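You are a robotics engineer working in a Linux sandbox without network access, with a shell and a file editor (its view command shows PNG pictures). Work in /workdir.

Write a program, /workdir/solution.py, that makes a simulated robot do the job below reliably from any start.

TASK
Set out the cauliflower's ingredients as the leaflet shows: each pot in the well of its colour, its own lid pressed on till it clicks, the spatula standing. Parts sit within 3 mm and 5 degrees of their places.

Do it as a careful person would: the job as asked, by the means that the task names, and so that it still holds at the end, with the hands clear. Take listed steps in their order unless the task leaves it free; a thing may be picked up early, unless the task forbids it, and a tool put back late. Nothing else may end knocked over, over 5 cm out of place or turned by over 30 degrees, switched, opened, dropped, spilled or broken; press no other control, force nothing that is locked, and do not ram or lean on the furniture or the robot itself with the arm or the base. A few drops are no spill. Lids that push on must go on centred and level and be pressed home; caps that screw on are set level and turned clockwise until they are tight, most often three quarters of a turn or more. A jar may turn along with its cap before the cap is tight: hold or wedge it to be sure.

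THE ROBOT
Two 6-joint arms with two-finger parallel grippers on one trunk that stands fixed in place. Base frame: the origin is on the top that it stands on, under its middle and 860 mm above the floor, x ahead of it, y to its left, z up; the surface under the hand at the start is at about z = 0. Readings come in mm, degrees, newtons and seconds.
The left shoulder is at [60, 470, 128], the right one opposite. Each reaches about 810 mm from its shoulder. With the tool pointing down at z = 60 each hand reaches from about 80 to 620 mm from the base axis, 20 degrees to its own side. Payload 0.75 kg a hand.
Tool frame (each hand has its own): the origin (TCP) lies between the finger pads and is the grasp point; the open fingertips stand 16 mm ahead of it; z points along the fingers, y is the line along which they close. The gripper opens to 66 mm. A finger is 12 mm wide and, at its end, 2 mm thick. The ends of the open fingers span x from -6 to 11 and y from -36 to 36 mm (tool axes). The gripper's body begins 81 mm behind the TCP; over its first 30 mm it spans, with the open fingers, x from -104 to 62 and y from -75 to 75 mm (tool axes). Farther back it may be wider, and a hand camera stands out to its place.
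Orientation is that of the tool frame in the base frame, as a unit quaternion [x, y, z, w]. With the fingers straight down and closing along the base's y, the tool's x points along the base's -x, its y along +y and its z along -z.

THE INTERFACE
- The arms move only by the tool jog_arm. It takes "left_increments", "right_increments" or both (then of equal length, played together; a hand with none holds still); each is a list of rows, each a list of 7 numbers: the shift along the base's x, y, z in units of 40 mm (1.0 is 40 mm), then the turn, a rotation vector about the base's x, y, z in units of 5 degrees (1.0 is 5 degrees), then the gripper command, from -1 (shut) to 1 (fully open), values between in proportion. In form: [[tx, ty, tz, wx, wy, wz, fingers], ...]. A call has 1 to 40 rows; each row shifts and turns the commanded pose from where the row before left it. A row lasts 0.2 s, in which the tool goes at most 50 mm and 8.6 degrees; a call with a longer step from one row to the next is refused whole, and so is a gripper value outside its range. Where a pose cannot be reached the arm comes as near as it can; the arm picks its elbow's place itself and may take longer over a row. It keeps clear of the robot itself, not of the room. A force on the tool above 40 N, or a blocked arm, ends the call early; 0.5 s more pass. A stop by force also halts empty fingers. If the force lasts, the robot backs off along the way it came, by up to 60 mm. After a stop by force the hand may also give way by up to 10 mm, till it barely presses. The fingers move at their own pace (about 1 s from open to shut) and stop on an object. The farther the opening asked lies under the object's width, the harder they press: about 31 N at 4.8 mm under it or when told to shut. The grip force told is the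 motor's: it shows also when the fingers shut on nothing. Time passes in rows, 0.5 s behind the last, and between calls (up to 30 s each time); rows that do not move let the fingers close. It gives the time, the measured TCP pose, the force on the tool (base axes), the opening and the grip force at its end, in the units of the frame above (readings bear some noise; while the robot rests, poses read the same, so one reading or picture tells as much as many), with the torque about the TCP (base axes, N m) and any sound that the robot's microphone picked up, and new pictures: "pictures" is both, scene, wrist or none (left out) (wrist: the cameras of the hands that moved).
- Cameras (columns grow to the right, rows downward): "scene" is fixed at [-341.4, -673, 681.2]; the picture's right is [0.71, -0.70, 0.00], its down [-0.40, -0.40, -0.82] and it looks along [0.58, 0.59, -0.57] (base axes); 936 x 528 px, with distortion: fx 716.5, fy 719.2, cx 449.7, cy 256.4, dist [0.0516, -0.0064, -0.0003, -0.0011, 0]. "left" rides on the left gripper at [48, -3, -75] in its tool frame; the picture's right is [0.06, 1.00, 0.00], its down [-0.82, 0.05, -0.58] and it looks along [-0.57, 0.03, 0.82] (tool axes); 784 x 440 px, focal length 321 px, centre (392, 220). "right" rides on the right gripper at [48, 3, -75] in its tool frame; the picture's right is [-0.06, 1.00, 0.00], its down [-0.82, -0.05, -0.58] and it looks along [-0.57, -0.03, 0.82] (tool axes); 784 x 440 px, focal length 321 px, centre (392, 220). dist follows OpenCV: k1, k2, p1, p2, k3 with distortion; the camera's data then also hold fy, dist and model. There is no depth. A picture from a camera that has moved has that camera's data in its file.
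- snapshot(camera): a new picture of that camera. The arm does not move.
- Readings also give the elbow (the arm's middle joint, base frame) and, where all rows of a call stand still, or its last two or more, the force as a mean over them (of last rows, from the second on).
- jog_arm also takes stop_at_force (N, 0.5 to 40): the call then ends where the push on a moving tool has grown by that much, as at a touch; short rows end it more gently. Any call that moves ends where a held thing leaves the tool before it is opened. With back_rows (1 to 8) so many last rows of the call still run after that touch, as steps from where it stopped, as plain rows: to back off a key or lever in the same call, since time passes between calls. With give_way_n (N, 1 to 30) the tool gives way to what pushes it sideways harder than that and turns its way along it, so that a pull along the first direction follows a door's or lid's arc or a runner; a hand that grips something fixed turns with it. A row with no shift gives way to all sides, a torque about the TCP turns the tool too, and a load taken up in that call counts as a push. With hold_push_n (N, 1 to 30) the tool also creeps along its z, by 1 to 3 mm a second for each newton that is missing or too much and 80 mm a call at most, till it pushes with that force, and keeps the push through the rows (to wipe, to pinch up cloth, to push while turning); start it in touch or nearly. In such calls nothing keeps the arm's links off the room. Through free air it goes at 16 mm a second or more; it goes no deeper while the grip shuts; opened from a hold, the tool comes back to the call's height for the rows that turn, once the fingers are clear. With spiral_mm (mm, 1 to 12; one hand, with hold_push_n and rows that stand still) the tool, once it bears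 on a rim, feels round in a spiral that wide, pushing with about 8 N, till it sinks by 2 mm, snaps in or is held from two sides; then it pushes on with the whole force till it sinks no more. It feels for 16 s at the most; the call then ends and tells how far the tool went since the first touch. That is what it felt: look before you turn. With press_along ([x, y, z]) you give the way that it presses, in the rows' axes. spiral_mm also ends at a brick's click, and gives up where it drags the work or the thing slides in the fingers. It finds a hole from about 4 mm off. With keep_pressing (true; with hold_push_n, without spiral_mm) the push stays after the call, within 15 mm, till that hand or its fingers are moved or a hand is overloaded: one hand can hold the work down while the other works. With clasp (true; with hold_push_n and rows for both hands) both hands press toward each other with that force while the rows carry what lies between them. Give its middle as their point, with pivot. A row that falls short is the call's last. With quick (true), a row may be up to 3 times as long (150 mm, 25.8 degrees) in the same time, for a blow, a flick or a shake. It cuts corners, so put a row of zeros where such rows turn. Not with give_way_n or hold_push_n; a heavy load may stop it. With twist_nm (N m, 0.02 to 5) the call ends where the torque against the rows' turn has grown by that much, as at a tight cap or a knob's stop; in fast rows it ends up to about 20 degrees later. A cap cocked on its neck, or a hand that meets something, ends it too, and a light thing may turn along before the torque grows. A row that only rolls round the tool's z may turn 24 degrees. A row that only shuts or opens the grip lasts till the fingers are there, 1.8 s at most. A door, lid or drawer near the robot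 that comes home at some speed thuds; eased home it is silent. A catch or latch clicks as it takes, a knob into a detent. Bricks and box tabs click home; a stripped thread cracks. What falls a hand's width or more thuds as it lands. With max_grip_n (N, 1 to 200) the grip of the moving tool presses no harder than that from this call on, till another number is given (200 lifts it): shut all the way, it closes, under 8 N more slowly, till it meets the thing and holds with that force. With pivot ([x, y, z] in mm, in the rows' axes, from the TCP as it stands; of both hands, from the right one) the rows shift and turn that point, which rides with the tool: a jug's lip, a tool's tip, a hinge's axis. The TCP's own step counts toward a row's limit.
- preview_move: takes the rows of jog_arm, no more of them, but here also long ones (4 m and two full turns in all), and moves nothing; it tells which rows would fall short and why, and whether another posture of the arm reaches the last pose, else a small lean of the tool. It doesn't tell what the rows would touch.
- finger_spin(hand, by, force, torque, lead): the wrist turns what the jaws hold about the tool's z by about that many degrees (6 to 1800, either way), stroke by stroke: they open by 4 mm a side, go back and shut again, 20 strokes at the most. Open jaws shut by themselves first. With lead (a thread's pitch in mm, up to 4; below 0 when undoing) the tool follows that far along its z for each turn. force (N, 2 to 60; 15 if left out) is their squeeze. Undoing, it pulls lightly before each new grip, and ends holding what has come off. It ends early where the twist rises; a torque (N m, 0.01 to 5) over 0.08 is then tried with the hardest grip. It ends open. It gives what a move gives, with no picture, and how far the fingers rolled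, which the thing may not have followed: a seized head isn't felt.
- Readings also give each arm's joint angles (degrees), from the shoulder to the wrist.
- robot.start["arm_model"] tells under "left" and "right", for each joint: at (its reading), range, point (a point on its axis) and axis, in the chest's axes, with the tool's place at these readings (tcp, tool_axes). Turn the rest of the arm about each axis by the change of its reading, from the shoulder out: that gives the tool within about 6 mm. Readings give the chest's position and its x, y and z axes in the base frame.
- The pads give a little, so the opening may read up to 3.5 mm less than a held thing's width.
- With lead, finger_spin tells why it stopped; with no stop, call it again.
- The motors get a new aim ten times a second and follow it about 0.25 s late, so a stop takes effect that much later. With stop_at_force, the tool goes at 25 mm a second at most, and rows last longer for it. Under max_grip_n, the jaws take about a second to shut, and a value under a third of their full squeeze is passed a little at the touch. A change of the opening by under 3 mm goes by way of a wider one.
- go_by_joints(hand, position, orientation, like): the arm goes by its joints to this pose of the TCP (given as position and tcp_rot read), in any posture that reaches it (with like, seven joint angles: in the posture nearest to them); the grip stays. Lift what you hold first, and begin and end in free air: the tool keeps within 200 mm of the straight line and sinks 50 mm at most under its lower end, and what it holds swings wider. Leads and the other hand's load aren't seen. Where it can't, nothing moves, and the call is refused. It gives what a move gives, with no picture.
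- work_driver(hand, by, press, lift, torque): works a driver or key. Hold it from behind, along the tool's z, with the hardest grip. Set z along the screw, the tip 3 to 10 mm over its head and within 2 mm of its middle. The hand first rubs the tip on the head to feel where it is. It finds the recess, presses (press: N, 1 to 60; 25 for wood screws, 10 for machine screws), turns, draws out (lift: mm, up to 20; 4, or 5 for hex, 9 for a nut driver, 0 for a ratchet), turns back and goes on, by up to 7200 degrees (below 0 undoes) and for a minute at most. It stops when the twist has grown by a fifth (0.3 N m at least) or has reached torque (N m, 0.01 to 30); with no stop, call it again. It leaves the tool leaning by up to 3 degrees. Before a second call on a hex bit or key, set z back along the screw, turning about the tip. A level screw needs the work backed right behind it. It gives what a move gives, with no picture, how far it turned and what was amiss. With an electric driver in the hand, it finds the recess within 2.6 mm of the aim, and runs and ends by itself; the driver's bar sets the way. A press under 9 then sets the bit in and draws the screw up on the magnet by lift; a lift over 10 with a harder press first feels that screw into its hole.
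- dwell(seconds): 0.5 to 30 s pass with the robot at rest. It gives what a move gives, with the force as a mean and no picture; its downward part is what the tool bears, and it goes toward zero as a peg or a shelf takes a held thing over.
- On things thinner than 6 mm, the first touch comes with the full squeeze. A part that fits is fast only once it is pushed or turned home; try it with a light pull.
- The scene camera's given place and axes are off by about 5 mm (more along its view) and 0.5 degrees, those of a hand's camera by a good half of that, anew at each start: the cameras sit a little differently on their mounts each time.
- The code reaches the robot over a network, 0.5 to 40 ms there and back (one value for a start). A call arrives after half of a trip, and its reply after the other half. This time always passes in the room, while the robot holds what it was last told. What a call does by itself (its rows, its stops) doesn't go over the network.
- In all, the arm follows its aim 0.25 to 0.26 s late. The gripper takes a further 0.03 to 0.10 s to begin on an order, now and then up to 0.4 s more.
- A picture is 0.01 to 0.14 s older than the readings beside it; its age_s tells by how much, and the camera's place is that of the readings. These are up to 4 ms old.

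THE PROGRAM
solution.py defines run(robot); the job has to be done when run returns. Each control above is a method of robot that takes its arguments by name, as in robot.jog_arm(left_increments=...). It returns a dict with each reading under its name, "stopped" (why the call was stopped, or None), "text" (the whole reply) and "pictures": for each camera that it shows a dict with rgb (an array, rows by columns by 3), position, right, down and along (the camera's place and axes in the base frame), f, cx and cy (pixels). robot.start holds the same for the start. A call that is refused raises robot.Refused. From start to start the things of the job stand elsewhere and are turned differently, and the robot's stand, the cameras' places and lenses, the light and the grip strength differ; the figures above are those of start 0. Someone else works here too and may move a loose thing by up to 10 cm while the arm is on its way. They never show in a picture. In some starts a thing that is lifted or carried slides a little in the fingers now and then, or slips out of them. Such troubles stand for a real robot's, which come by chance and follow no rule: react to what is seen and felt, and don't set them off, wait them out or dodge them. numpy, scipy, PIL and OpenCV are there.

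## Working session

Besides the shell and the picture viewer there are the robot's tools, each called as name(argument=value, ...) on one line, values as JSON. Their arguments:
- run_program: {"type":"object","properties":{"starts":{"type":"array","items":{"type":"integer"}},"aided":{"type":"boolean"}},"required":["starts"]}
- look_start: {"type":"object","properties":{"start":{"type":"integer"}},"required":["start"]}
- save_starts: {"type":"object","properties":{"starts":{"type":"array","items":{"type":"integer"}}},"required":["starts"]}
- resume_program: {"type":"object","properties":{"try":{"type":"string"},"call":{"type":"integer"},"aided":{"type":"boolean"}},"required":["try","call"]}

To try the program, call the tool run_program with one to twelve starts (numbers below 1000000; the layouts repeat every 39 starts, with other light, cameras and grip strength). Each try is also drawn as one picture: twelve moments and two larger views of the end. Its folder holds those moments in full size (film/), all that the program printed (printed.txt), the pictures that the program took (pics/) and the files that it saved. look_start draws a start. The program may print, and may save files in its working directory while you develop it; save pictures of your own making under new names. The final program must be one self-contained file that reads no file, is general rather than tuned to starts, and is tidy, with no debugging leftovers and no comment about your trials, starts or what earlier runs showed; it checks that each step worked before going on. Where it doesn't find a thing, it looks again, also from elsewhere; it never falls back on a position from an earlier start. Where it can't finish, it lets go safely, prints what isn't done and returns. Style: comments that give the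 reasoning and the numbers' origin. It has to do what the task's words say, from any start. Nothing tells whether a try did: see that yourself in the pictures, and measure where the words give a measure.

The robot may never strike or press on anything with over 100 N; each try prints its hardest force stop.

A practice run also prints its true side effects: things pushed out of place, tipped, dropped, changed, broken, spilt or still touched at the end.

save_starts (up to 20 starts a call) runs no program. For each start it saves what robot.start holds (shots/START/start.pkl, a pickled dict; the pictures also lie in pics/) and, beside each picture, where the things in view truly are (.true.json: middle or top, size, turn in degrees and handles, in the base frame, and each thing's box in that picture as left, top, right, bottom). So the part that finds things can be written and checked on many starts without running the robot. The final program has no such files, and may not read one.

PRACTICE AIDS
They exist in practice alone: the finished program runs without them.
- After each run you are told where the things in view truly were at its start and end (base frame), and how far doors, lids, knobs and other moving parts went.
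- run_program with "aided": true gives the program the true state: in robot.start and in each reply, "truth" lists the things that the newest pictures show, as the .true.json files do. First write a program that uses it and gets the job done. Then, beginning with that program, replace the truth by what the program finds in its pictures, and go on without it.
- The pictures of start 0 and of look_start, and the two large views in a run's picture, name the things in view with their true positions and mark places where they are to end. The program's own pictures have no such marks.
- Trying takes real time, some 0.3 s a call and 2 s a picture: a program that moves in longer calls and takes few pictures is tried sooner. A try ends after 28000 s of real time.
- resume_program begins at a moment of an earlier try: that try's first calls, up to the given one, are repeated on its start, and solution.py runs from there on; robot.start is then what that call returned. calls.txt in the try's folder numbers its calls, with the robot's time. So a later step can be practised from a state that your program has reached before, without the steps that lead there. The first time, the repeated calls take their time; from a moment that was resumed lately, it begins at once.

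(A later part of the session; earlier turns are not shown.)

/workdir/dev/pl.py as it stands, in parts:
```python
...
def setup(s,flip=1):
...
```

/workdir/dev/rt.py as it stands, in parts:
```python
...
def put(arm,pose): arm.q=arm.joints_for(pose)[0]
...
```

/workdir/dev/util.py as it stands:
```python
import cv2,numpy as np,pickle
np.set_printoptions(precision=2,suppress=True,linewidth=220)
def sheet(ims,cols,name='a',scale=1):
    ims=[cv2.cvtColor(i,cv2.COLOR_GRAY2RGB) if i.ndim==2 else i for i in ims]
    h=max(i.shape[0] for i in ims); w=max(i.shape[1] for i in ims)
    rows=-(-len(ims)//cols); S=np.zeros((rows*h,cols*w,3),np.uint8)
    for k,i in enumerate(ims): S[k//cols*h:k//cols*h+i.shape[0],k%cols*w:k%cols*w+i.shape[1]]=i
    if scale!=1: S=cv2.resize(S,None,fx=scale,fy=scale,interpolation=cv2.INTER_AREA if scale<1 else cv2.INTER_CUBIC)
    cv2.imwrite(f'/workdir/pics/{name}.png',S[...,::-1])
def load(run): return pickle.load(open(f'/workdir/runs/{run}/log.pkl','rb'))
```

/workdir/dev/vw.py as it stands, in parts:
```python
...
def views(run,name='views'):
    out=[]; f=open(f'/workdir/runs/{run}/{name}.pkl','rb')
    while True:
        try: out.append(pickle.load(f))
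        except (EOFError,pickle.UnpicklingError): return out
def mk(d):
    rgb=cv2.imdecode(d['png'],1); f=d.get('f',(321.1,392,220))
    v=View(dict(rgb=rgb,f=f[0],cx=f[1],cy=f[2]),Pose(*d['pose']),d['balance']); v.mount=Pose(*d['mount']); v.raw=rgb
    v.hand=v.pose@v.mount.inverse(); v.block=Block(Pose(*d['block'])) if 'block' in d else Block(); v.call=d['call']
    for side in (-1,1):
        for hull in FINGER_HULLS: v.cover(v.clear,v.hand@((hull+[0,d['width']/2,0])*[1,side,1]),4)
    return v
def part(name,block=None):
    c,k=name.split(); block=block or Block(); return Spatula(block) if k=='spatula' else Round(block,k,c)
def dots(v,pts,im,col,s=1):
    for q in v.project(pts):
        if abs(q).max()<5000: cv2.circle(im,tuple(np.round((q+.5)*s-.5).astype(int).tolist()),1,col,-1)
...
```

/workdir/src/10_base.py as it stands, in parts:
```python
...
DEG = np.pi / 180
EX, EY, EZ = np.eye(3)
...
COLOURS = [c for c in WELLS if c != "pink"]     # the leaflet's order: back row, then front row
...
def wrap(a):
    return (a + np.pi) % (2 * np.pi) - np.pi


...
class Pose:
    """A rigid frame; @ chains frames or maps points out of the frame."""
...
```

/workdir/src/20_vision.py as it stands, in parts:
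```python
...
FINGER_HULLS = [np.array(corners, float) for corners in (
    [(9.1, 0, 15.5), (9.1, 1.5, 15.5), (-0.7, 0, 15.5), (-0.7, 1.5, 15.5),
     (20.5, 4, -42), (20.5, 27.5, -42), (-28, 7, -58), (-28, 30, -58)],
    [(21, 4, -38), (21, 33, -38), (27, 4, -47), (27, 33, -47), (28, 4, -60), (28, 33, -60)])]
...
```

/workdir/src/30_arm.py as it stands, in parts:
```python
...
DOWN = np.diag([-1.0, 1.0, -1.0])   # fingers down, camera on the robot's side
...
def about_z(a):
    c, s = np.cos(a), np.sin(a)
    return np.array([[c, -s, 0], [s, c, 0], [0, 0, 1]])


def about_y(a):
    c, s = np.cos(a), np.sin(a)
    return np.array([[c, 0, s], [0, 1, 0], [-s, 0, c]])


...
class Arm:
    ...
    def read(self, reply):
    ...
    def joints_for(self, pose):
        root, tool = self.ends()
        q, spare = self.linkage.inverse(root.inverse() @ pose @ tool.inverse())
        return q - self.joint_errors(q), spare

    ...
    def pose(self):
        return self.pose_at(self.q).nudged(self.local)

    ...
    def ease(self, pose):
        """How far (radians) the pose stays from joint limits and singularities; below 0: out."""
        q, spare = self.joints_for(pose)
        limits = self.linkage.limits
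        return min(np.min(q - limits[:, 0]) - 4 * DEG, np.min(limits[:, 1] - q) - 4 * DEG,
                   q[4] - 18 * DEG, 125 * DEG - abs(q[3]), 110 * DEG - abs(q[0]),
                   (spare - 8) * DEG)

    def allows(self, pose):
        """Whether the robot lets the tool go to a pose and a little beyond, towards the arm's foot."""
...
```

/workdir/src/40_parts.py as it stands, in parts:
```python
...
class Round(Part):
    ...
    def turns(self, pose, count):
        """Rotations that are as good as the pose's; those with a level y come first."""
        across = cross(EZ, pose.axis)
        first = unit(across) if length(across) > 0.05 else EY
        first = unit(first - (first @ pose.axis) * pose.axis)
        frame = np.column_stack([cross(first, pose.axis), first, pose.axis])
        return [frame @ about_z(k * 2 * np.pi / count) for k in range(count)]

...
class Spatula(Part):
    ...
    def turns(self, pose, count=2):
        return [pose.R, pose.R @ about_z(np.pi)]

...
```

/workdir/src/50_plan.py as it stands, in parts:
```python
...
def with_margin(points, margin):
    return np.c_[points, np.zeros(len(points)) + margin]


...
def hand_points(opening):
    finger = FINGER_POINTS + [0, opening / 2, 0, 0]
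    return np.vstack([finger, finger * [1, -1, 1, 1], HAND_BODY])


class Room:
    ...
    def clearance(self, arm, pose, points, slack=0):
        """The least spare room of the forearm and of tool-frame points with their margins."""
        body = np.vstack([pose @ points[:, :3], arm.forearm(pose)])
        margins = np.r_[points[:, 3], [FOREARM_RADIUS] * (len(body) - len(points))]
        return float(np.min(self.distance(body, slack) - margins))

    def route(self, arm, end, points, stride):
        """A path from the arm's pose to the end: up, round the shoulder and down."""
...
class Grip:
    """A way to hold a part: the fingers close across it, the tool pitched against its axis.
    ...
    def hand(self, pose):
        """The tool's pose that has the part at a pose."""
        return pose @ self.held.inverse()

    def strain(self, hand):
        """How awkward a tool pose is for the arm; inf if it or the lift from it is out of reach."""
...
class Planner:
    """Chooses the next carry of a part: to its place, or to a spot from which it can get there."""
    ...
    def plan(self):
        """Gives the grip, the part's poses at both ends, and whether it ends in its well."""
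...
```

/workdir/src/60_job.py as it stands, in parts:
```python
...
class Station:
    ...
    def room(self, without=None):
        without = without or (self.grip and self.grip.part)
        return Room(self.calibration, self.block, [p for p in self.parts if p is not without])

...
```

View /workdir/pics/a.png

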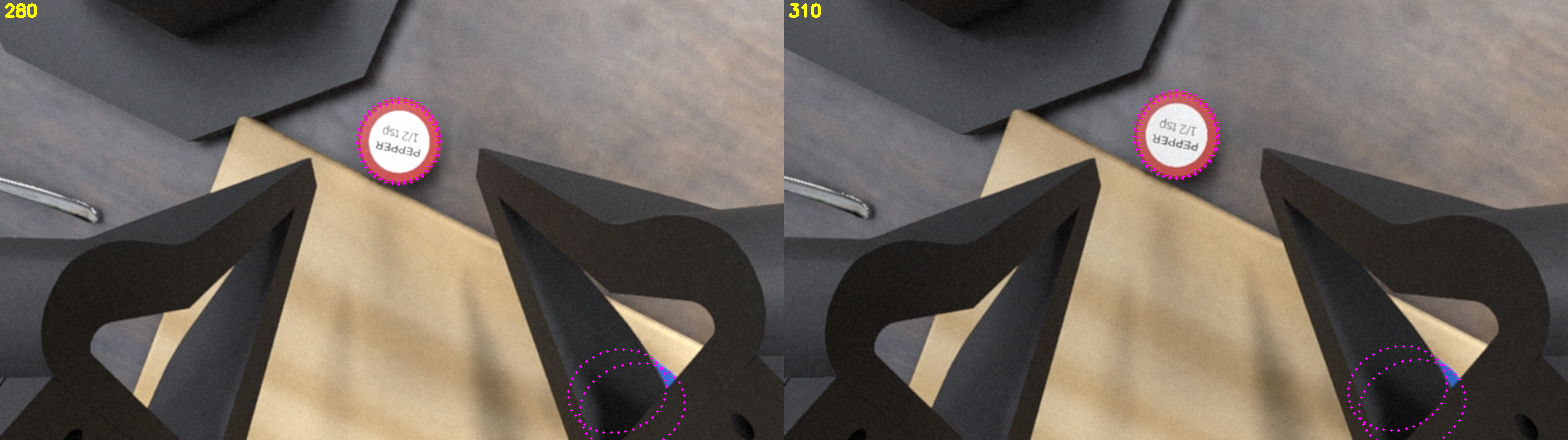

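```bash
cd /workdir; cat > /tmp/t5.py <<'EOF'
import sys; sys.path.insert(0,'/workdir/dev')
from pl import *
job=setup(34)
for p in job.parts[:7]: p.pose=p.home
for c in COLOURS[:5]: job.lids[c].pose=job.lids[c].home
p=job.lids['red']; room=job.room(p); arm=job.arms[1]
print(p.pose.p, arm.shoulder, job.lids['blue'].pose.p, arm.linkage.limits/DEG, arm.linkage.hand)
for pitch in Planner.STANDING:
    g=Grip(arm,p,pitch); pts=hand_points(g.opening)
    for R in p.turns(p.pose,36):
        h=g.hand(Pose(p.pose.p,R)); hd=np.arctan2(-h.R[0,1],h.R[1,1])/DEG
        if abs(wrap(hd*DEG*2))<62*DEG:
            sp=room.clearance(arm,h,pts,22)
            if arm.ease(h)>-4*DEG and sp>-3: print('%4.0f hd %4.0f ease %5.1f %5.1f strain %.2f spare %.1f'%(pitch/DEG,hd,arm.ease(h)/DEG,arm.ease(h+25*EZ)/DEG,g.strain(h),sp),arm.allows(h),(arm.joints_for(h)[0]/DEG).round())
EOF
python3 /tmp/t5.py; python3 - <<'EOF'
import sys; sys.path.insert(0,'/workdir/dev')
from vw import *
print(open('/workdir/dev/vw.py').read()[:2500])
EOF
```

```text
[-150. -342.   16.] [-210. -470.  128.] [ -94. -197.   28.] [[-175.  175.]
 [-104.   70.]
 [   2.  178.]
 [-175.  175.]
 [-105.  126.]
 [-175.  175.]] 199.75029411743054
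   0 hd   30 ease  15.8  18.7 strain 0.09 spare -1.5 False [ 64. -26. 158.   0.  48.  34.]
   0 hd -150 ease  14.9  17.9 strain 1.59 spare -1.1 False [  66.  -27.  159.   -0.   48. -144.]
   8 hd -160 ease  18.4  21.2 strain 1.39 spare 0.8 False [  58.  -22.  156.    6.   53. -146.]
   8 hd -150 ease  17.5  18.2 strain 1.61 spare 0.2 False [  60.  -21.  155.    5.   53. -154.]
  16 hd  180 ease  19.8  22.4 strain 1.07 spare -2.5 False [  48.  -18.  154.   14.   55. -141.]
  16 hd -170 ease  21.0  23.5 strain 1.25 spare 1.4 False [  50.  -16.  153.   12.   56. -148.]
  16 hd -160 ease  17.2  18.6 strain 1.45 spare 0.3 False [  53.  -15.  152.   10.   57. -154.]
  16 hd -150 ease  11.2  12.3 strain 1.69 spare -0.9 False [  55.  -14.  151.    8.   58. -160.]
  24 hd  170 ease  20.7  23.0 strain 0.98 spare -2.0 False [  39.  -14.  153.   21.   59. -145.]
  24 hd  180 ease  21.0  23.5 strain 1.15 spare 1.6 False [  42.  -12.  151.   18.   60. -150.]
  24 hd -170 ease  16.2  18.3 strain 1.33 spare 3.6 False [  45.  -10.  150.   16.   61. -155.]
  24 hd -160 ease  11.6  13.2 strain 1.55 spare -0.1 False [  49.   -9.  148.   13.   62. -159.]
  24 hd -150 ease   6.9   8.2 strain 1.94 spare -2.0 True [  52.   -8.  147.   10.   63. -164.]
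  -8 hd   20 ease  19.3  21.9 strain 0.16 spare 0.7 False [ 57. -20. 155.   6.  52.  33.]
  -8 hd   30 ease  19.8  22.4 strain 0.10 spare 1.9 False [ 59. -19. 154.   5.  52.  25.]
 -16 hd   10 ease  21.8  24.2 strain 0.27 spare -1.3 False [ 49. -15. 152.  12.  56.  31.]
 -16 hd   20 ease  22.9  25.3 strain 0.20 spare 1.1 False [ 52. -14. 151.  10.  57.  25.]
 -16 hd   30 ease  23.9  26.1 strain 0.14 spare 1.1 True [ 54. -13. 150.   8.  58.  19.]
 -24 hd   10 ease  25.1  27.1 strain 0.34 spare 3.1 False [ 44.  -9. 149.  15.  61.  24.]
 -24 hd   20 ease  26.7  28.6 strain 0.27 spare -0.2 False [ 48.  -7. 147.  12.  62.  20.]
 -24 hd   30 ease  27.9  29.8 strain 0.21 spare -0.2 True [ 52.  -6. 146.  10.  63.  15.]
  34 hd  160 ease  19.8  23.0 strain 0.96 spare -2.1 False [  28.   -8.  153.   28.   63. -151.]
  34 hd  170 ease  16.5  19.7 strain 1.12 spare 1.8 False [  32.   -6.  150.   25.   64. -154.]
  34 hd  180 ease  13.3  15.9 strain 1.29 spare 3.1 False [  36.   -4.  148.   21.   66. -158.]
  34 hd -170 ease  10.0  12.1 strain 1.53 spare 2.1 False [  41.   -2.  145.   18.   68. -161.]
  34 hd -160 ease   6.7   8.3 strain 1.88 spare -0.0 True [  45.   -0.  144.   15.   69. -164.]
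  34 hd  -30 ease   8.0   8.0 strain 1.11 spare -2.2 False [102.  -8. 153. -28.  62. 151.]
 -34 hd   -0 ease  27.1  28.6 strain 0.55 spare 2.7 False [ 35.  -2. 147.  21.  65.  21.]
 -34 hd   10 ease  29.3  30.8 strain 0.46 spare 2.8 False [ 40.  -0. 145.  18.  67.  18.]
 -34 hd   20 ease  31.3  32.7 strain 0.39 spare -2.0 True [ 44.   1. 143.  14.  68.  15.]
 -34 hd   30 ease  32.8  34.2 strain 0.34 spare -2.0 True [ 49.   2. 141.  11.  69.  12.]
  44 hd  160 ease  11.7  15.3 strain 1.16 spare -0.4 False [  22.    1.  150.   30.   68. -159.]
  44 hd  170 ease   9.9  12.9 strain 1.36 spare -0.4 False [  27.    3.  147.   26.   70. -161.]
  44 hd  180 ease   7.9  10.4 strain 1.62 spare 2.9 False [  32.    5.  144.   23.   72. -163.]
  44 hd -170 ease   5.7   7.7 strain 1.93 spare -0.4 True [  37.    7.  141.   19.   74. -165.]
  44 hd -160 ease   3.3   4.9 strain 2.31 spare -0.4 True [  42.    8.  139.   16.   75. -168.]
  44 hd  -30 ease   2.1   2.1 strain 1.72 spare -0.3 False [108.   1. 150. -30.  68. 159.]
 -44 hd   -0 ease  30.9  31.9 strain 0.71 spare 0.7 False [ 31.   6. 143.  23.  71.  16.]
 -44 hd   10 ease  33.5  34.4 strain 0.62 spare 0.7 False [ 37.   8. 140.  19.  73.  14.]
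 -44 hd   20 ease  35.8  36.6 strain 0.56 spare -1.9 True [ 42.   9. 138.  16.  75.  12.]
 -44 hd  -10 ease  28.0  28.9 strain 0.80 spare -0.6 False [ 26.   5. 146.  26.  69.  18.]
  52 hd  160 ease   6.8  10.3 strain 1.51 spare -2.5 False [  19.    8.  147.   31.   72. -164.]
  52 hd  170 ease   5.9   8.8 strain 1.73 spare -2.5 False [  24.   10.  144.   27.   75. -165.]
  52 hd  180 ease   4.7   7.0 strain 1.98 spare 0.9 False [  30.   12.  141.   24.   77. -166.]
  52 hd -170 ease   3.1   5.0 strain 2.29 spare -2.5 True [  35.   13.  138.   20.   79. -168.]
  52 hd -160 ease   1.3   2.8 strain 2.66 spare -2.5 True [  41.   14.  136.   16.   81. -170.]
  52 hd  -30 ease  -1.3  -1.3 strain inf spare -0.3 False [111.   8. 147. -31.  72. 164.]
import sys,pickle,glob,cv2,numpy as np
sys.path.insert(0,'/workdir/dev')
from util import *
exec(''.join(open(f).read() for f in sorted(glob.glob('/workdir/src/*.py'))).replace('#dbg',''))
def note(*a): pass
def keep_view(*a): pass
def keep_move(*a): pass
def views(run,name='views'):
    out=[]; f=open(f'/workdir/runs/{run}/{name}.pkl','rb')
    while True:
        try: out.append(pickle.load(f))
        except (EOFError,pickle.UnpicklingError): return out
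def mk(d):
    rgb=cv2.imdecode(d['png'],1); f=d.get('f',(321.1,392,220))
    v=View(dict(rgb=rgb,f=f[0],cx=f[1],cy=f[2]),Pose(*d['pose']),d['balance']); v.mount=Pose(*d['mount']); v.raw=rgb
    v.hand=v.pose@v.mount.inverse(); v.block=Block(Pose(*d['block'])) if 'block' in d else Block(); v.call=d['call']
    for side in (-1,1):
        for hull in FINGER_HULLS: v.cover(v.clear,v.hand@((hull+[0,d['width']/2,0])*[1,side,1]),4)
    return v
def part(name,block=None):
    c,k=name.split(); block=block or Block(); return Spatula(block) if k=='spatula' else Round(block,k,c)
def dots(v,pts,im,col,s=1):
    for q in v.project(pts):
        if abs(q).max()<5000: cv2.circle(im,tuple(np.round((q+.5)*s-.5).astype(int).tolist()),1,col,-1)
def draw(v,p,pose,im,col=(255,255,255),s=1):
    if p.kind=='spatula': return dots(v,pose@p.shape,im,col,s)
    for r,z in ((p.radius,0),(p.radius,-p.side)): dots(v,pose@(spokes(EZ,40)*r+z*EZ),im,col,s)
def rings(v,im,s=1):
    for c in WELLS: dots(v,v.block.ring(c,count=32),im,(0,0,0),s)
def show(run,calls,cols=2,scale=1,crop=None,overlay=True):
    ims=[]
    for d in views(run):
        if d['call'] in calls:
            v=mk(d); im=v.raw.copy()
            if overlay:
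                rings(v,im)
                for n,(p,R,pl) in d['parts'].items():
                    if not(d['held'] and d['held'][0]==n): draw(v,part(n),Pose(p,R),im,(255,0,255))
                if d['held']: draw(v,part(d['held'][0]),v.hand@Pose(*d['held'][1:]),im)
            if crop: im=im[crop[1]:crop[3],crop[0]:crop[2]].copy()
            cv2.putText(im,str(d['call']),(4,16),0,.55,(255,255,0),2); ims.append(im)
    sheet(ims,cols,'a',scale)
if __name__=='__main__':
    a=sys.argv; show(a[1],[int(x) for x in a[2].split(',')],int(a[3]) if len(a)>3 else 2,float(a[4]) if len(a)>4 else 1,overlay='raw' not in a)
```

```bash
cd /workdir; cat > /tmp/t6.py <<'EOF'
import sys; sys.path.insert(0,'/workdir/dev')
from vw import *
for d in views('019_start34'):
    if d['call']==280:
        v=mk(d); s=2; im=cv2.resize(v.raw,None,fx=s,fy=s,interpolation=cv2.INTER_CUBIC)
        pts=np.array([(-130,y,12) for y in np.arange(-410,-250,4)]+[(x,-410,12) for x in np.arange(-130,0,4)],float)
        dots(v,pts,im,(255,0,0),s)
        p=part('red lid'); P=Pose(*d['parts']['red lid'][:2])
        h=Pose([-143.38,-337.59,20.62],about_z(30*DEG)@about_y(24*DEG)@DOWN); print(h.axis)
        dots(v,h@hand_points(51)[:64+16,:3],im,(0,255,0),s)
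        print(FINGER_HULLS)
        sheet([im[:600,300:1200]],1,'a',1)
EOF
python3 /tmp/t6.py
```

```text
[-0.35 -0.2  -0.91]
[array([[  9.1,   0. ,  15.5],
       [  9.1,   1.5,  15.5],
       [ -0.7,   0. ,  15.5],
       [ -0.7,   1.5,  15.5],
       [ 20.5,   4. , -42. ],
       [ 20.5,  27.5, -42. ],
       [-28. ,   7. , -58. ],
       [-28. ,  30. , -58. ]]), array([[ 21.,   4., -38.],
       [ 21.,  33., -38.],
       [ 27.,   4., -47.],
       [ 27.,  33., -47.],
       [ 28.,   4., -60.],
       [ 28.,  33., -60.]])]
```

View /workdir/pics/a.png

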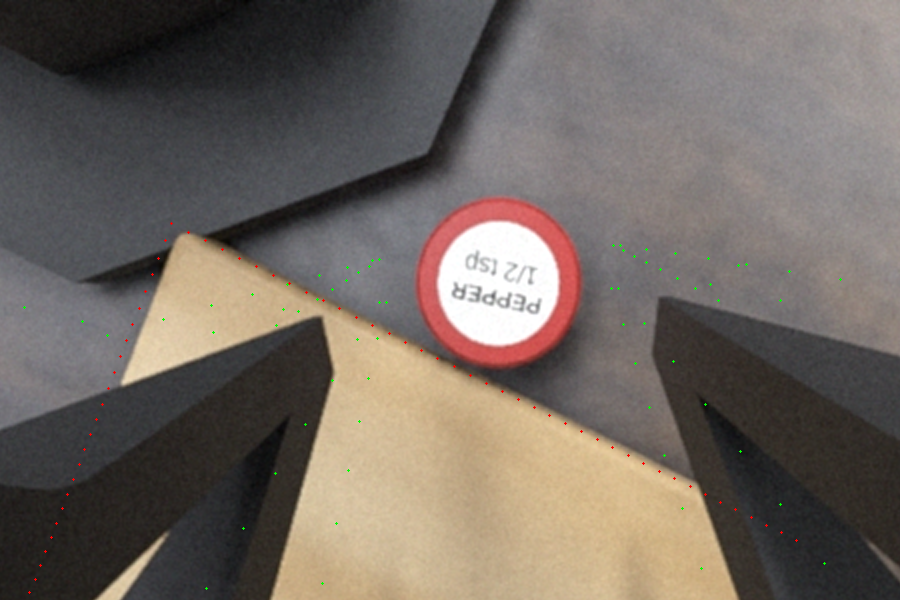

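```bash
cd /workdir; awk '/plan red lid/{f=1} f' runs/019_start25/notes.txt | grep -v "hand would fall short\|every row" | head -120 | cut -c1-190
```

```text
[205 470s] plan red lid right 8.00 [ 151.37 -349.5 23.36] [-0.62 -0. -0.78] [-39.03 -2.32 88.88] [ 0.07 0.12 -0.99] True
[206 476s] hover red lid 0.78 [ 0.1 -0.01 -0.37] [0.73 0.01 0.69]
[207 478s] settle [1.38 0.54 1.36]
[208 480s] at grasp [ 0.3 -0.27 -0.07] [0.21 0.4 0.19]
[209 481s] gripped 33.00 32.90 [-0.13 0.68 -0.17]
[211 491s] hold 0.86 [3.25 0.13 5.89] moved [ 0.35 0.13 -0.85] 1.78 33.00
[212 492s] settle [-1.37 0.43 -0.14]
[213 494s] settle [-1.22 -0.99 -0.27]
[214 495s] settle [-1.99 -1.09 -3.01]
[215 497s] lower 0 2N [3.1 0.25 4.97] [-0.49 -0.24] [ 0. -2.4 12.8]
[217 499s] hold 0.87 [3.19 0.15 5.95] moved [-0.05 0.02 0.06] 0.15 33.00
[218 501s] settle [1.34 0.66 1.76]
[219 502s] settle [0.88 0.93 1.02]
[220 504s] settle [0.52 0.69 0.86]
[221 505s] lower 0 2N [2.42 1.2 5.5 ] [-0.31 -0.51] [-0.4 -1.5 11.8]
[223 508s] hold 0.87 [3.22 0.15 5.84] moved [ 0.02 0.01 -0.11] 0.33 33.00
[224 509s] settle [-0.12 -0.59 -0.69]
[225 511s] lower 0 2N [1.73 0.2 5.33] [-0.24 -0.41] [-0.3 -2.1 12. ]
[227 513s] hold 0.85 [3.22 0.16 5.83] moved [-0. 0. -0.01] 0.19 33.00
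[228 515s] settle [ 1.05 -0.07 0.25]
[229 516s] settle [0.56 1.34 0.3 ]
[230 518s] settle [ 0.36 -0.5 -0.04]
[231 520s] lower 0 2N [1.83 0.62 5.4 ] [-0.13 -0.38] [ 0. -1.4 13.4]
[233 522s] hold 0.86 [3.22 0.16 5.82] moved [ 0.01 0. -0. ] 0.02 33.00
[234 524s] settle [0.07 0.83 0.7 ]
[235 525s] lower 0 2N [0.7 0.23 5.66] [-0.23 -0.34] [-0.4 -1.6 14.2]
[237 528s] hold 0.86 [3.2 0.16 5.84] moved [-0.02 0. 0.01] 0.09 33.00
[238 529s] settle [-0.94 0.23 0.14]
[239 531s] settle [ 0.38 0.28 -0.48]
[240 532s] lower 0 2N [1.3 1.04 5.03] [-0.42 -0.45] [-0.1 -0.9 13.9]
[242 535s] TROUBLE the red lid does not go in
[247 544s] hold 0.91 [3.07 0.18 6.18] moved [-0.13 0.02 0.34] 0.29 33.00
[248 545s] settle [-0.69 0.12 -1.02]
[249 546s] lower 0 2N [ 0.15 0.23 -0.12] [-0.04 -0.1 ] [-0.3 0.7 6.5]
[253 553s] locate red lid 0.86 1 [-174.39 -0.67 7.67] [0. 0. 1.] 0.48
[254 556s] BLOCK MOVED [-9.7 -2.23 0. ] [ 0. 0. -1.42]
[254 556s] check red pot 1 0.70 2.86 3.15 [-0. -0.5 2.35] [-0.11 3.14]
[255 559s] check red pot 1 0.74 2.94 2.80 [ 1.03 -0.5 2.39] [0.54 2.75]
[256 565s] check red pot 1 0.67 2.07 2.28 [-0.4 0.56 1.66] [2.17 0.68]
[256 565s] plan red lid right 0.00 [-173.78 2.78 22.17] [-0. -0. -1.] [-49.79 -1.74 88.5 ] [-0. -0. -1.] True
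[257 570s] hover red lid 0.86 [-0.15 0.99 -1.12] [ 0. -0. 1.]
[258 572s] settle [ 1.21 1.06 -0.53]
[259 573s] at grasp [ 0.82 0.36 -0.23] [-0.11 0.06 -0.03]
[260 574s] gripped 33.60 33.00 [-0.48 -0.49 0.73]
[261 578s] hold 0.85 [4.3 0.2 4.47] moved [ 0.23 0.21 -1.3 ] 0.48 33.60
[262 580s] settle [0.83 0.21 0.57]
[263 581s] lower 0 2N [0.22 0.3 0.67] [-0.06 -0.07] [-0.6 -1.3 7.4]
[264 582s] lower 0 6N [0.45 0.4 0.5 ] [ 0.01 -0.17] [-2. -0.7 12.3]
[265 583s] lower 0 10N [0.92 0.3 0.33] [-0.11 -0.19] [ 0.3 0.4 16.9]
[268 587s] check red lid 1 0.80 1.47 2.14 [0.59 0.56 1.36] [0.89 1.95]
[271 598s] settle [-0.23 -0.53 -1.57]
[272 600s] >> ['heard: snap']
[272 600s] lower 0 6N [-0.93 -0.77 0.41] [0.16 0.14] [ 0.1 -1.1 13.2]
[276 612s] check red lid 1 0.79 1.16 1.62 [ 0.12 -0.01 1.14] [1.08 1.21]
[277 615s] locate blue lid 0.80 1 [-168.01 -308.25 8.43] [-0. -0. 1.] 0.21
[297 615s] plan blue lid right 0.00 [-165.76 -305.56 22.93] [ 0. 0. -1.] [-46.07 76.77 88.5 ] [-0. -0. -1.] True
[298 618s] hover blue lid 0.66 [0.37 0.29 1.74] [-0. -0. 1.]
[299 620s] settle [ 0.08 -0.28 -0.25]
[300 621s] at grasp [-0.31 0.37 2.86] [ 0.27 -0.04 0.18]
[302 624s] >> ['stopped in row 3 (right hand): the force on the tool passed its limit at 44 N (the readings are from after the stop); the commande']
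[302 624s] TROUBLE the right arm fell short: stopped in row 3 (right hand): the force on the tool passed its limit at 44 N (the readings are from after the stop); the commanded pose is now t
[307 630s] locate blue lid 0.83 2 [-168. -308.14 8.86] [-0. -0. 1.] 0.47
[309 638s] check blue pot 1 0.72 2.57 2.10 [0.38 1.05 2.02] [ 1.49 -1.48]
[310 642s] check blue pot 1 0.64 3.06 4.50 [-0.08 0.39 2.58] [4.18 1.67]
[311 647s] check blue pot 1 0.58 2.25 1.42 [1.29 0.73 1.6 ] [ 0.67 -1.25]
[331 647s] plan blue lid right 0.00 [-166.81 -304.85 23.36] [ 0. 0. -1.] [-47.82 77.24 88.5 ] [-0. -0. -1.] True
[333 657s] hover blue lid 0.67 [0.29 0.41 1.25] [-0. -0. 1.]
[334 659s] settle [-0.02 0.71 0.62]
[335 660s] at grasp [-0.53 -1.24 2.84] [ 0.28 0.05 -0.2 ]
[337 663s] at grasp [ 1.24 -0.24 2.78] [-0.03 0.4 0.53]
[338 663s] >> ['stopped in row 1 (right hand): the force on the tool passed its limit at 40 N (the readings are from after the stop); the commande']
[338 663s] TROUBLE the right arm fell short: stopped in row 1 (right hand): the force on the tool passed its limit at 40 N (the readings are from after the stop); the commanded pose is now t
[343 671s] locate blue lid 0.84 1 [-167.77 -307.23 9.81] [-0.02 -0.07 1. ] 0.48
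[344 675s] locate blue lid 0.71 2 [-167.1 -307.71 9.8 ] [-0.18 -0.02 0.98] 0.47
[346 685s] check blue pot 1 0.71 2.70 1.96 [0.31 1.06 2.11] [ 0.93 -1.72]
[347 688s] check blue pot 1 0.62 3.15 4.17 [-0.07 0.32 2.71] [4.12 0.62]
[348 694s] check blue pot 1 0.55 1.66 2.67 [ 0.68 -0.12 -1.47] [ 0.96 -2.48]
[367 694s] plan blue lid right 0.00 [-166.86 -305.92 24.6 ] [ 0.18 0.02 -0.98] [-44.79 75.49 88.5 ] [-0. -0. -1.] True
[369 704s] hover blue lid 0.90 [ 0.1 -0.05 0.96] [-0.16 0. 0.99]
[370 706s] settle [ 0.26 -0.08 -1.07]
[371 707s] at grasp [6.05 0.52 3.08] [-0.49 0.7 -1.16]
[371 707s] TROUBLE the fingers did not get down round the blue lid
[376 714s] locate blue lid 0.70 3 [-167.02 -307.95 10.22] [-0.18 -0.01 0.98] 0.48
[377 719s] locate blue lid 0.69 4 [-167.01 -307.9 10.18] [-0.19 -0.01 0.98] 0.49
[379 729s] check blue pot 1 0.72 2.38 2.20 [0.41 0.97 1.87] [ 1.71 -1.38]
[380 733s] check blue pot 1 0.63 3.25 3.64 [-0.37 0.36 2.77] [3.59 0.59]
[381 738s] check blue pot 1 0.59 4.40 3.29 [-0.08 -0.8 -4.4 ] [ 0.9 -3.16]
[382 742s] locate blue pot 0.62 1 [-47.52 75.48 53.88] [ 0.01 -0.04 1. ] 0.52
[383 744s] check blue pot 1 0.74 2.59 1.86 [0.39 1. 1.99] [ 0.52 -1.79]
[384 748s] check blue pot 1 0.62 3.11 3.78 [-0.19 0.37 2.69] [3.69 0.82]
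[385 753s] check blue pot 1 0.54 2.23 2.73 [ 0.48 -0.21 -2.14] [ 0.9 -2.57]
[387 762s] locate blue lid 0.70 4 [-167.01 -308.07 10.4 ] [-0.19 -0.01 0.98] 0.48
[388 767s] locate blue lid 0.70 4 [-167.59 -307.72 8.85] [-0. -0. 1.] 0.48
[390 777s] check blue pot 1 0.70 1.50 1.53 [ 1.09 -0.28 -0.83] [0.36 1.48]
[412 777s] plan blue lid right -8.00 [-162.89 -306.02 22.76] [-0.13 -0.05 -0.99] [-50.32 78.07 87.91] [ 0.07 -0.12 -0.99] True
[414 784s] hover blue lid 0.86 [-0.23 -0.37 1.75] [-0. -0. 1.]
[415 786s] settle [-0.21 -0.37 0.08]
[416 788s] at grasp [ 3.33 -1.69 3.03] [-0.3 0.63 -0.47]
[418 790s] at grasp [ 3.35 -1.12 3.29] [-0.82 1.21 -0.64]
[419 791s] gripped 43.50 33.30 [-1.14 -3.89 -3.15]
[420 799s] hold 0.85 [4.63 0.46 7.06] moved [ 0.73 0.5 -0.39] 5.39 43.50
[421 801s] settle [ 0.62 2.57 -1.59]
[422 802s] settle [-0.92 1.8 -0.45]
[423 804s] settle [-1.08 0.48 -0.06]
[424 806s] >> ['heard: snap']
[424 806s] lower 0 2N [-0.72 -1.49 1.05] [0.09 0.08] [ 0.6 5.7 12. ]
[427 810s] check blue lid 1 0.77 1.26 1.83 [ 0.27 -0.97 0.27] [0.43 1.77]
[428 815s] locate pink spatula 0.76 1 [ 65.56 -373.94 73.01] [-0. 0. 1.] 0.38
[428 815s] plan pink spatula right 0.00 [ 65.18 -370.78 129.5 ] [ 0. -0. -1.] [ -57.89 -130.07 151. ] [-0. -0. -1.] True
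[429 820s] hover pink spatula 0.79 [-0.8 -0.17 2. ] [0. 0. 1.]
[430 822s] settle [-1.52 1.19 -0.95]
[431 823s] settle [-1.13 1.38 -1.54]
[432 825s] settle [-0.13 0.48 -0.79]
[433 826s] at grasp [-0.05 -0.08 1.18] [-0.08 -0.18 -0.04]
[434 828s] gripped 6.70 33.50 [ 0.04 -0.22 -0.53]
[435 833s] hold 0.79 [ 3.77 0.35 -4.66] moved [0.57 0.33 0.82] 0.16 6.70
[436 835s] settle [0.6 0.43 0.71]
[437 836s] lower 9 2N [-0.52 -1.02 6.67] [0.28 0.22] [0.5 1.2 1.4]
[438 838s] lower 0 3N [ 0.01 -0.15 0.64] [ 0.19 -0.02] [ 0.3 0.1 11.5]
[442 844s] check pink spatula 2 0.82 1.00 0.50 [-0.64 -0.23 -0.61] [ 0.13 -0.15]
```

```bash
cd /workdir; python3 dev/jumps.py runs/019_start25 2>&1 | cut -c1-200 | head -20; cat dev/jumps.py; awk '{c=substr($1,2)+0} c>=196 && c<=206' runs/019_start25/notes.txt | cut -c1-170
```

```text
Traceback (most recent call last):
  File "/workdir/dev/jumps.py", line 11, in <module>
    for r in sys.argv[1:]: jumps(r)
                           ~~~~~^^^
  File "/workdir/dev/jumps.py", line 4, in jumps
    for d in views(run):
             ~~~~~^^^^^
  File "/workdir/dev/vw.py", line 9, in views
    out=[]; f=open(f'/workdir/runs/{run}/{name}.pkl','rb')
              ~~~~^^^^^^^^^^^^^^^^^^^^^^^^^^^^^^^^^^^^^^^^
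FileNotFoundError: [Errno 2] No such file or directory: '/workdir/runs/runs/019_start25/views.pkl'
from vw import *
def jumps(run,thr=3):
    last={}
    for d in views(run):
        for t in d['truth'] or []:
            c=np.array(t['centre'],float); n=t['name']; w=n.split(); short=w[0]+' '+w[-1]
            if n in last and length(c-last[n][1])>thr and not(d['held'] and d['held'][0]==short) and not last[n][2]:
                print(run,short,'calls',last[n][0],'->',d['call'],last[n][1],c,'yaw',last[n][3],t.get('yaw'),'tilt',t.get('tilt'))
            last[n]=(d['call'],c,bool(d['held'] and d['held'][0]==short),t.get('yaw'))
if __name__=='__main__':
    for r in sys.argv[1:]: jumps(r)
[196 452s] settle [ 0.45 0.82 -0. ]
[197 453s] settle [-0.82 0.01 -0.22]
[198 455s] lower 0 2N [ 0.09 -0.08 -0.15] [ 0.13 -0.09] [0.6 1.3 6.6]
[199 456s] >> ['heard: snap']
[199 456s] lower 0 6N [ 0.08 -0.1 -0.22] [ 0.13 -0.08] [-1.1 1.3 14.2]
[202 460s] check green lid 1 0.79 0.97 1.57 [ 0.8 -0.53 0.07] [0.97 1.23]
[203 464s] locate red lid 0 1 None 0.03
[204 466s] search red lid 0.60 [ 139.3 -349.61 13.7 ] [0.74 0.02 0.67]
[205 470s] locate red lid 0.71 2 [ 139.24 -349.6 14.54] [0.73 0.01 0.69] 0.53
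[205 470s] plan red lid right 8.00 [ 151.37 -349.5 23.36] [-0.62 -0. -0.78] [-39.03 -2.32 88.88] [ 0.07 0.12 -0.99] True
[206 476s] hover red lid 0.78 [ 0.1 -0.01 -0.37] [0.73 0.01 0.69]
```

```bash
cd /workdir; python3 dev/jumps.py 019_start25 2>&1 | cut -c1-200 | head -20; python3 - <<'EOF'
import sys; sys.path.insert(0,'/workdir/dev')
from vw import *
for d in views('019_start25'):
    if 195<d['call']<256:
        print(d['call'],d['count'],[(t['name'].split()[-1],t['centre'],t.get('yaw')) for t in d['truth'] if 'block' in t['name'] or 'board' in t['name'] or 'red' in t['name'] and 'lid' in t['name']], d['local'][:3].round(1))
EOF
python3 dev/vw.py 019_start25 205,206,211,253 2 1
```

```text
019_start25 orange pot calls 206 -> 211 [368.  63.  52.] [360.  59.  52.] yaw -148.0 -150.0 tilt 0
019_start25 yellow pot calls 206 -> 211 [369. -18.  52.] [360. -22.  52.] yaw 53.0 52.0 tilt 0
019_start25 teal pot calls 206 -> 211 [368. -93.  52.] [357. -97.  52.] yaw 118.0 117.0 tilt 0
019_start25 purple pot calls 206 -> 211 [ 368. -167.   52.] [ 355. -171.   52.] yaw 86.0 84.0 tilt 0
019_start25 blue pot calls 206 -> 211 [281.  25.  52.] [272.  23.  52.] yaw 68.0 67.0 tilt 0
019_start25 red pot calls 206 -> 211 [280. -54.  52.] [270. -55.  52.] yaw -147.0 -149.0 tilt 0
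019_start25 green pot calls 206 -> 211 [ 281. -126.   52.] [ 269. -127.   52.] yaw -172.0 -173.0 tilt 0
019_start25 pink spatula calls 206 -> 211 [ 405. -420.   75.] [ 385. -425.   75.] yaw -90.0 -83.0 tilt 0
019_start25 orange lid calls 206 -> 211 [368.  63.  74.] [360.  59.  74.] yaw 172.0 171.0 tilt 0
019_start25 yellow lid calls 206 -> 211 [369. -18.  74.] [360. -22.  74.] yaw 31.0 29.0 tilt 0
019_start25 teal lid calls 206 -> 211 [368. -94.  74.] [357. -97.  74.] yaw 126.0 125.0 tilt 0
019_start25 purple lid calls 206 -> 211 [ 368. -167.   74.] [ 355. -171.   74.] yaw 108.0 107.0 tilt 0
019_start25 blue lid calls 206 -> 211 [ 171. -360.   11.] [ 153. -359.   11.] yaw -70.0 -71.0 tilt 10
019_start25 green lid calls 206 -> 211 [ 281. -126.   74.] [ 269. -127.   74.] yaw -42.0 -43.0 tilt 0
019_start25 walnut block calls 202 -> 211 [320. -50.  30.] [310. -53.  30.] yaw -90.0 -91.0 tilt 0
202 (np.float64(2.433333333333333), 2.0277777777777777) [('lid', [459.0, -400.0, 14.0], -136.0), ('block', [320.0, -50.0, 30.0], -90.0)] [-0.2 -0.3  0.1]
203 (np.float64(0.0), 0.0) [('lid', [459.0, -400.0, 14.0], -136.0)] [-0.  0.  0.]
204 (np.float64(0.23333333333333334), 0.19444444444444445) [('lid', [459.0, -400.0, 14.0], -136.0)] [ 0.1 -0.  -0. ]
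205 (np.float64(0.0), 0.0) [('lid', [459.0, -400.0, 14.0], -136.0)] [0. 0. 0.]
206 (np.float64(0.0), 0.0) [('lid', [459.0, -400.0, 14.0], -136.0)] [0. 0. 0.]
211 (np.float64(0.1594961113330565), 1.8055555555555556) [('lid', [278.0, -55.0, 97.0], -86.0), ('block', [310.0, -53.0, 30.0], -91.0)] [ 0.  -0.4 -0.7]
217 (np.float64(0.36527294595520865), 2.111111111111111) [('lid', [282.0, -54.0, 94.0], -87.0), ('block', [310.0, -53.0, 30.0], -91.0)] [ 1.1 -0.1  0. ]
223 (np.float64(0.32180395795441896), 2.0) [('lid', [280.0, -54.0, 93.0], -86.0), ('block', [310.0, -53.0, 30.0], -91.0)] [ 0.9  0.1 -0.4]
227 (np.float64(0.3383410522662419), 2.0555555555555554) [('lid', [280.0, -53.0, 94.0], -87.0), ('block', [310.0, -53.0, 30.0], -91.0)] [ 1.2  0.1 -0.3]
233 (np.float64(0.32611954732123294), 2.0) [('lid', [279.0, -54.0, 95.0], -87.0), ('block', [310.0, -53.0, 30.0], -91.0)] [ 0.9 -0.3 -0.1]
237 (np.float64(0.16972595553226388), 1.8888888888888888) [('lid', [279.0, -56.0, 94.0], -87.0), ('block', [310.0, -53.0, 30.0], -91.0)] [ 0.2  0.  -0.4]
247 (np.float64(0.0), 0.16666666666666666) [('lid', [144.0, -51.0, 27.0], -57.0), ('block', [310.0, -53.0, 30.0], -91.0)] [-0.  0. -0.]
253 (np.float64(0.11664291050452696), 0.5) [('lid', [145.0, -51.0, 8.0], -57.0), ('block', [310.0, -53.0, 30.0], -91.0)] [ 0.1 -0.3 -0.5]
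254 (np.float64(4.4017663817663815), 3.861111111111111) [('lid', [145.0, -51.0, 8.0], -57.0), ('block', [310.0, -53.0, 30.0], -91.0)] [-0.  -0.1  0.1]
255 (np.float64(2.1499687751134235), 1.8055555555555556) [('lid', [145.0, -51.0, 8.0], -57.0), ('block', [310.0, -53.0, 30.0], -91.0)] [0.2 0.3 0.1]
```

View /workdir/pics/a.png

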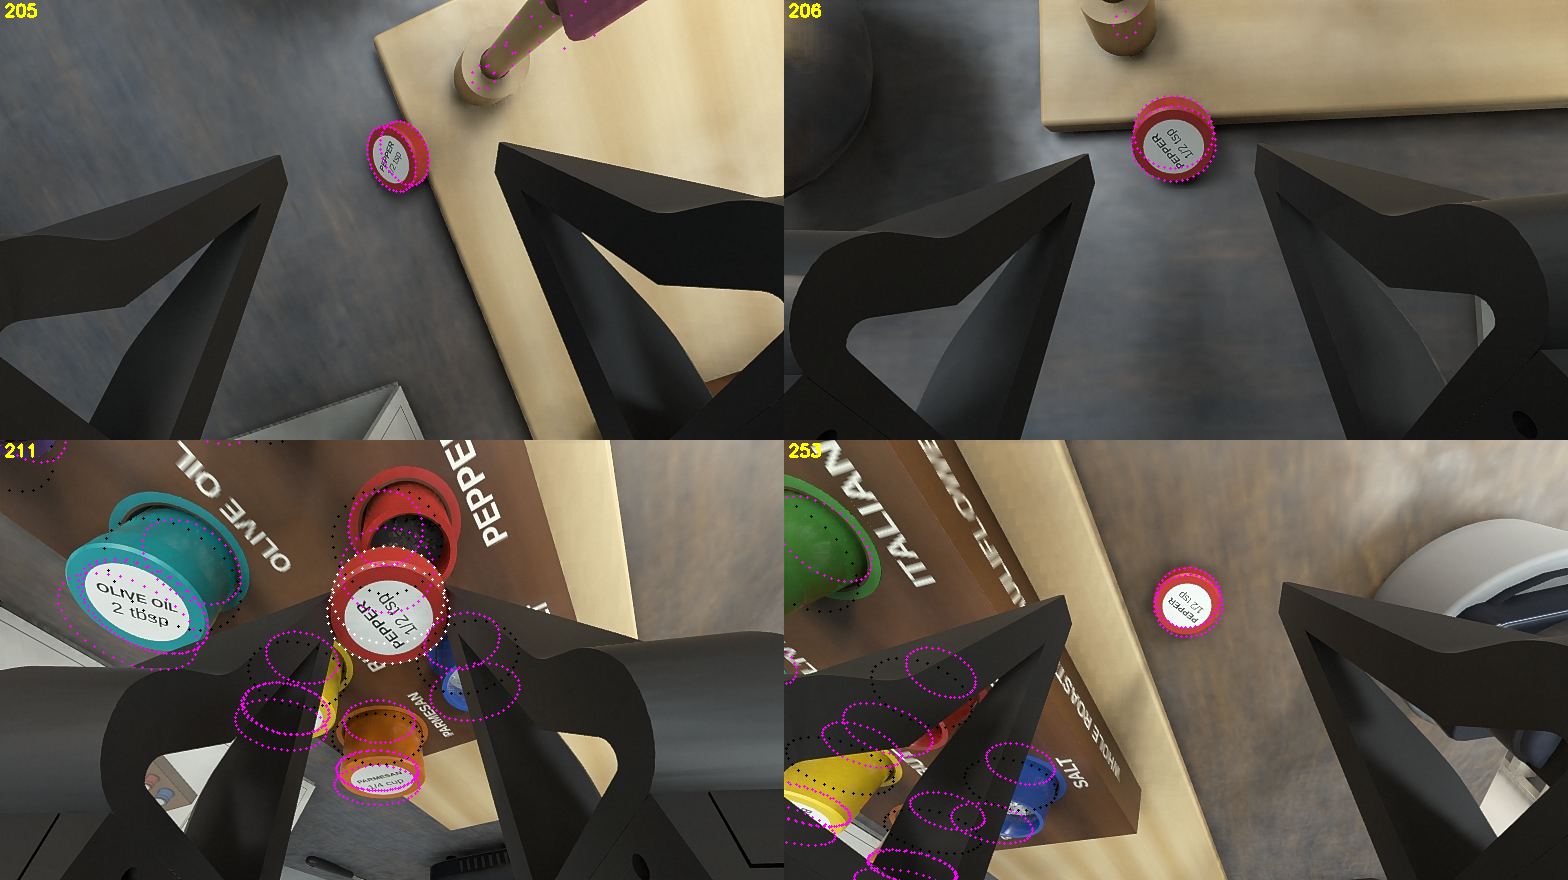

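```bash
cd /workdir; cat > /tmp/t7.py <<'EOF'
import sys; sys.path.insert(0,'/workdir/dev')
from rt import *
job=setup(25)
D={d['call']:d for d in views('019_start25')}
d=D[206]
for p in job.parts:
    if p.name in d['parts']: p.pose=Pose(*d['parts'][p.name][:2])
p=job.lids['red']
grip,a,b,_=Planner(job.arms,job.room(p),p).plan(); arm=grip.arm
print(grip.pitch/DEG,grip.hand(a).p,grip.hand(a).axis,grip.hand(b).axis)
put(arm,grip.hand(a)); job.grip=grip
pts=np.vstack([hand_points(33),with_margin(grip.held@p.shape,1)])
path=job.room().route(arm,grip.hand(b+22*EZ),pts,22)
for P in [arm.pose]+path[:10]: print(P.p.round(),round(job.room().clearance(arm,P,pts),1))
print(len(path))
EOF
python3 /tmp/t7.py
```

```text
8.0 [ 151.37 -349.5    23.36] [-0.62 -0.   -0.78] [ 0.07  0.12 -0.99]
[ 151. -350.   23.] -2.1
[ 148. -350.   38.] 6.5
[ 144. -351.   52.] 15.4
[ 141. -351.   66.] 16.7
[ 137. -352.   80.] 13.2
[ 133. -353.   94.] 9.6
[ 130. -353.  109.] 6.1
[ 126. -354.  123.] 2.6
[ 123. -354.  137.] -0.8
[ 119. -355.  151.] 1.5
[ 116. -356.  165.] 8.7
38
```

```bash
cd /workdir; grep "spatula" -A0 runs/019_start6/notes.txt | cut -c1-190; python3 dev/jumps.py 019_start6 | cut -c1-200; for s in 10 13 18 22 24 28 37 17; do echo == $s; grep -i "trouble\|BLOCK\|stopped" runs/019_start$s/notes.txt | cut -c1-130 | head -5;  python3 dev/jumps.py 019_start$s | cut -c1-160 | head -5; done
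```

```text
[27 80s] found pink spatula 0.68 [ 84.57 -368.94 73.42] [ 0.01 -0.02 1. ]
--
[298 619s] locate pink spatula 0.69 4 [ 85.14 -369.94 72.59] [ 0.01 -0.01 1. ] 0.55
[298 619s] plan pink spatula right 0.00 [ 85.5 -367.43 129.11] [-0.01 0.01 -1. ] [ -45. -129. 151.] [-0. -0. -1.] True
[299 624s] hover pink spatula 0.32 [-0.4 0.03 0.77] [ 0. -0.01 1. ]
[299 624s] found pink spatula 0.43 [ 83.64 -360.06 74.12] [ 0.03 -0.17 0.99]
[299 624s] TROUBLE the pink spatula is no longer where it was
[303 632s] locate pink spatula 0.74 1 [ 85.47 -369.97 71.3 ] [ 0.01 -0.01 1. ] 0.52
[303 632s] plan pink spatula right 0.00 [ 86.17 -373.42 127.77] [-0.01 0.01 -1. ] [ -45. -129. 151.] [-0. -0. -1.] True
[304 637s] hover pink spatula 0.73 [-0.96 -0.02 1.57] [-0. -0.01 1. ]
--
[318 670s] check pink spatula 2 0.77 1.29 0.20 [-0.12 -0.82 0.79] [-0.09 0.18]
--
[333 724s] check pink spatula 2 0.69 0.82 1.00 [-0.28 -0.49 -0.36] [-0.35 0.22]
== 10
== 13
== 18
== 22
[61 136s] TROUBLE the teal pot is no longer where it was
019_start22 teal pot calls 46 -> 47 [ 91. 307.  20.] [ 36. 303.  20.] yaw 19.0 17.0 tilt 0
019_start22 teal pot calls 47 -> 61 [ 36. 303.  20.] [ 28. 303.  20.] yaw 17.0 17.0 tilt 0
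== 24
[106 258s] >> ['stopped in row 10 (left hand): the held thing left the tool; the commanded pose is now the measured one']
[106 258s] TROUBLE the left arm fell short: stopped in row 10 (left hand): the held thing left the tool; the commanded pose is now
[153 364s] >> ['stopped in row 8 (left hand): the held thing left the tool; the commanded pose is now the measured one']
[153 364s] TROUBLE the left arm fell short: stopped in row 8 (left hand): the held thing left the tool; the commanded pose is now 
019_start24 red pot calls 102 -> 111 [426. 282.  20.] [420. 230.  17.] yaw 118.0 172.0 tilt 90
== 28
== 37
== 17
[30 99s] TROUBLE the purple pot is no longer where it was
[201 417s] TROUBLE no clear way for the arm
[222 497s] TROUBLE no clear way for the arm
[298 741s] TROUBLE no clear way for the arm
[305 760s] TROUBLE no clear way for the arm
019_start17 purple pot calls 29 -> 30 [491. 329.  20.] [530. 363.  20.] yaw 111.0 109.0 tilt 0
```

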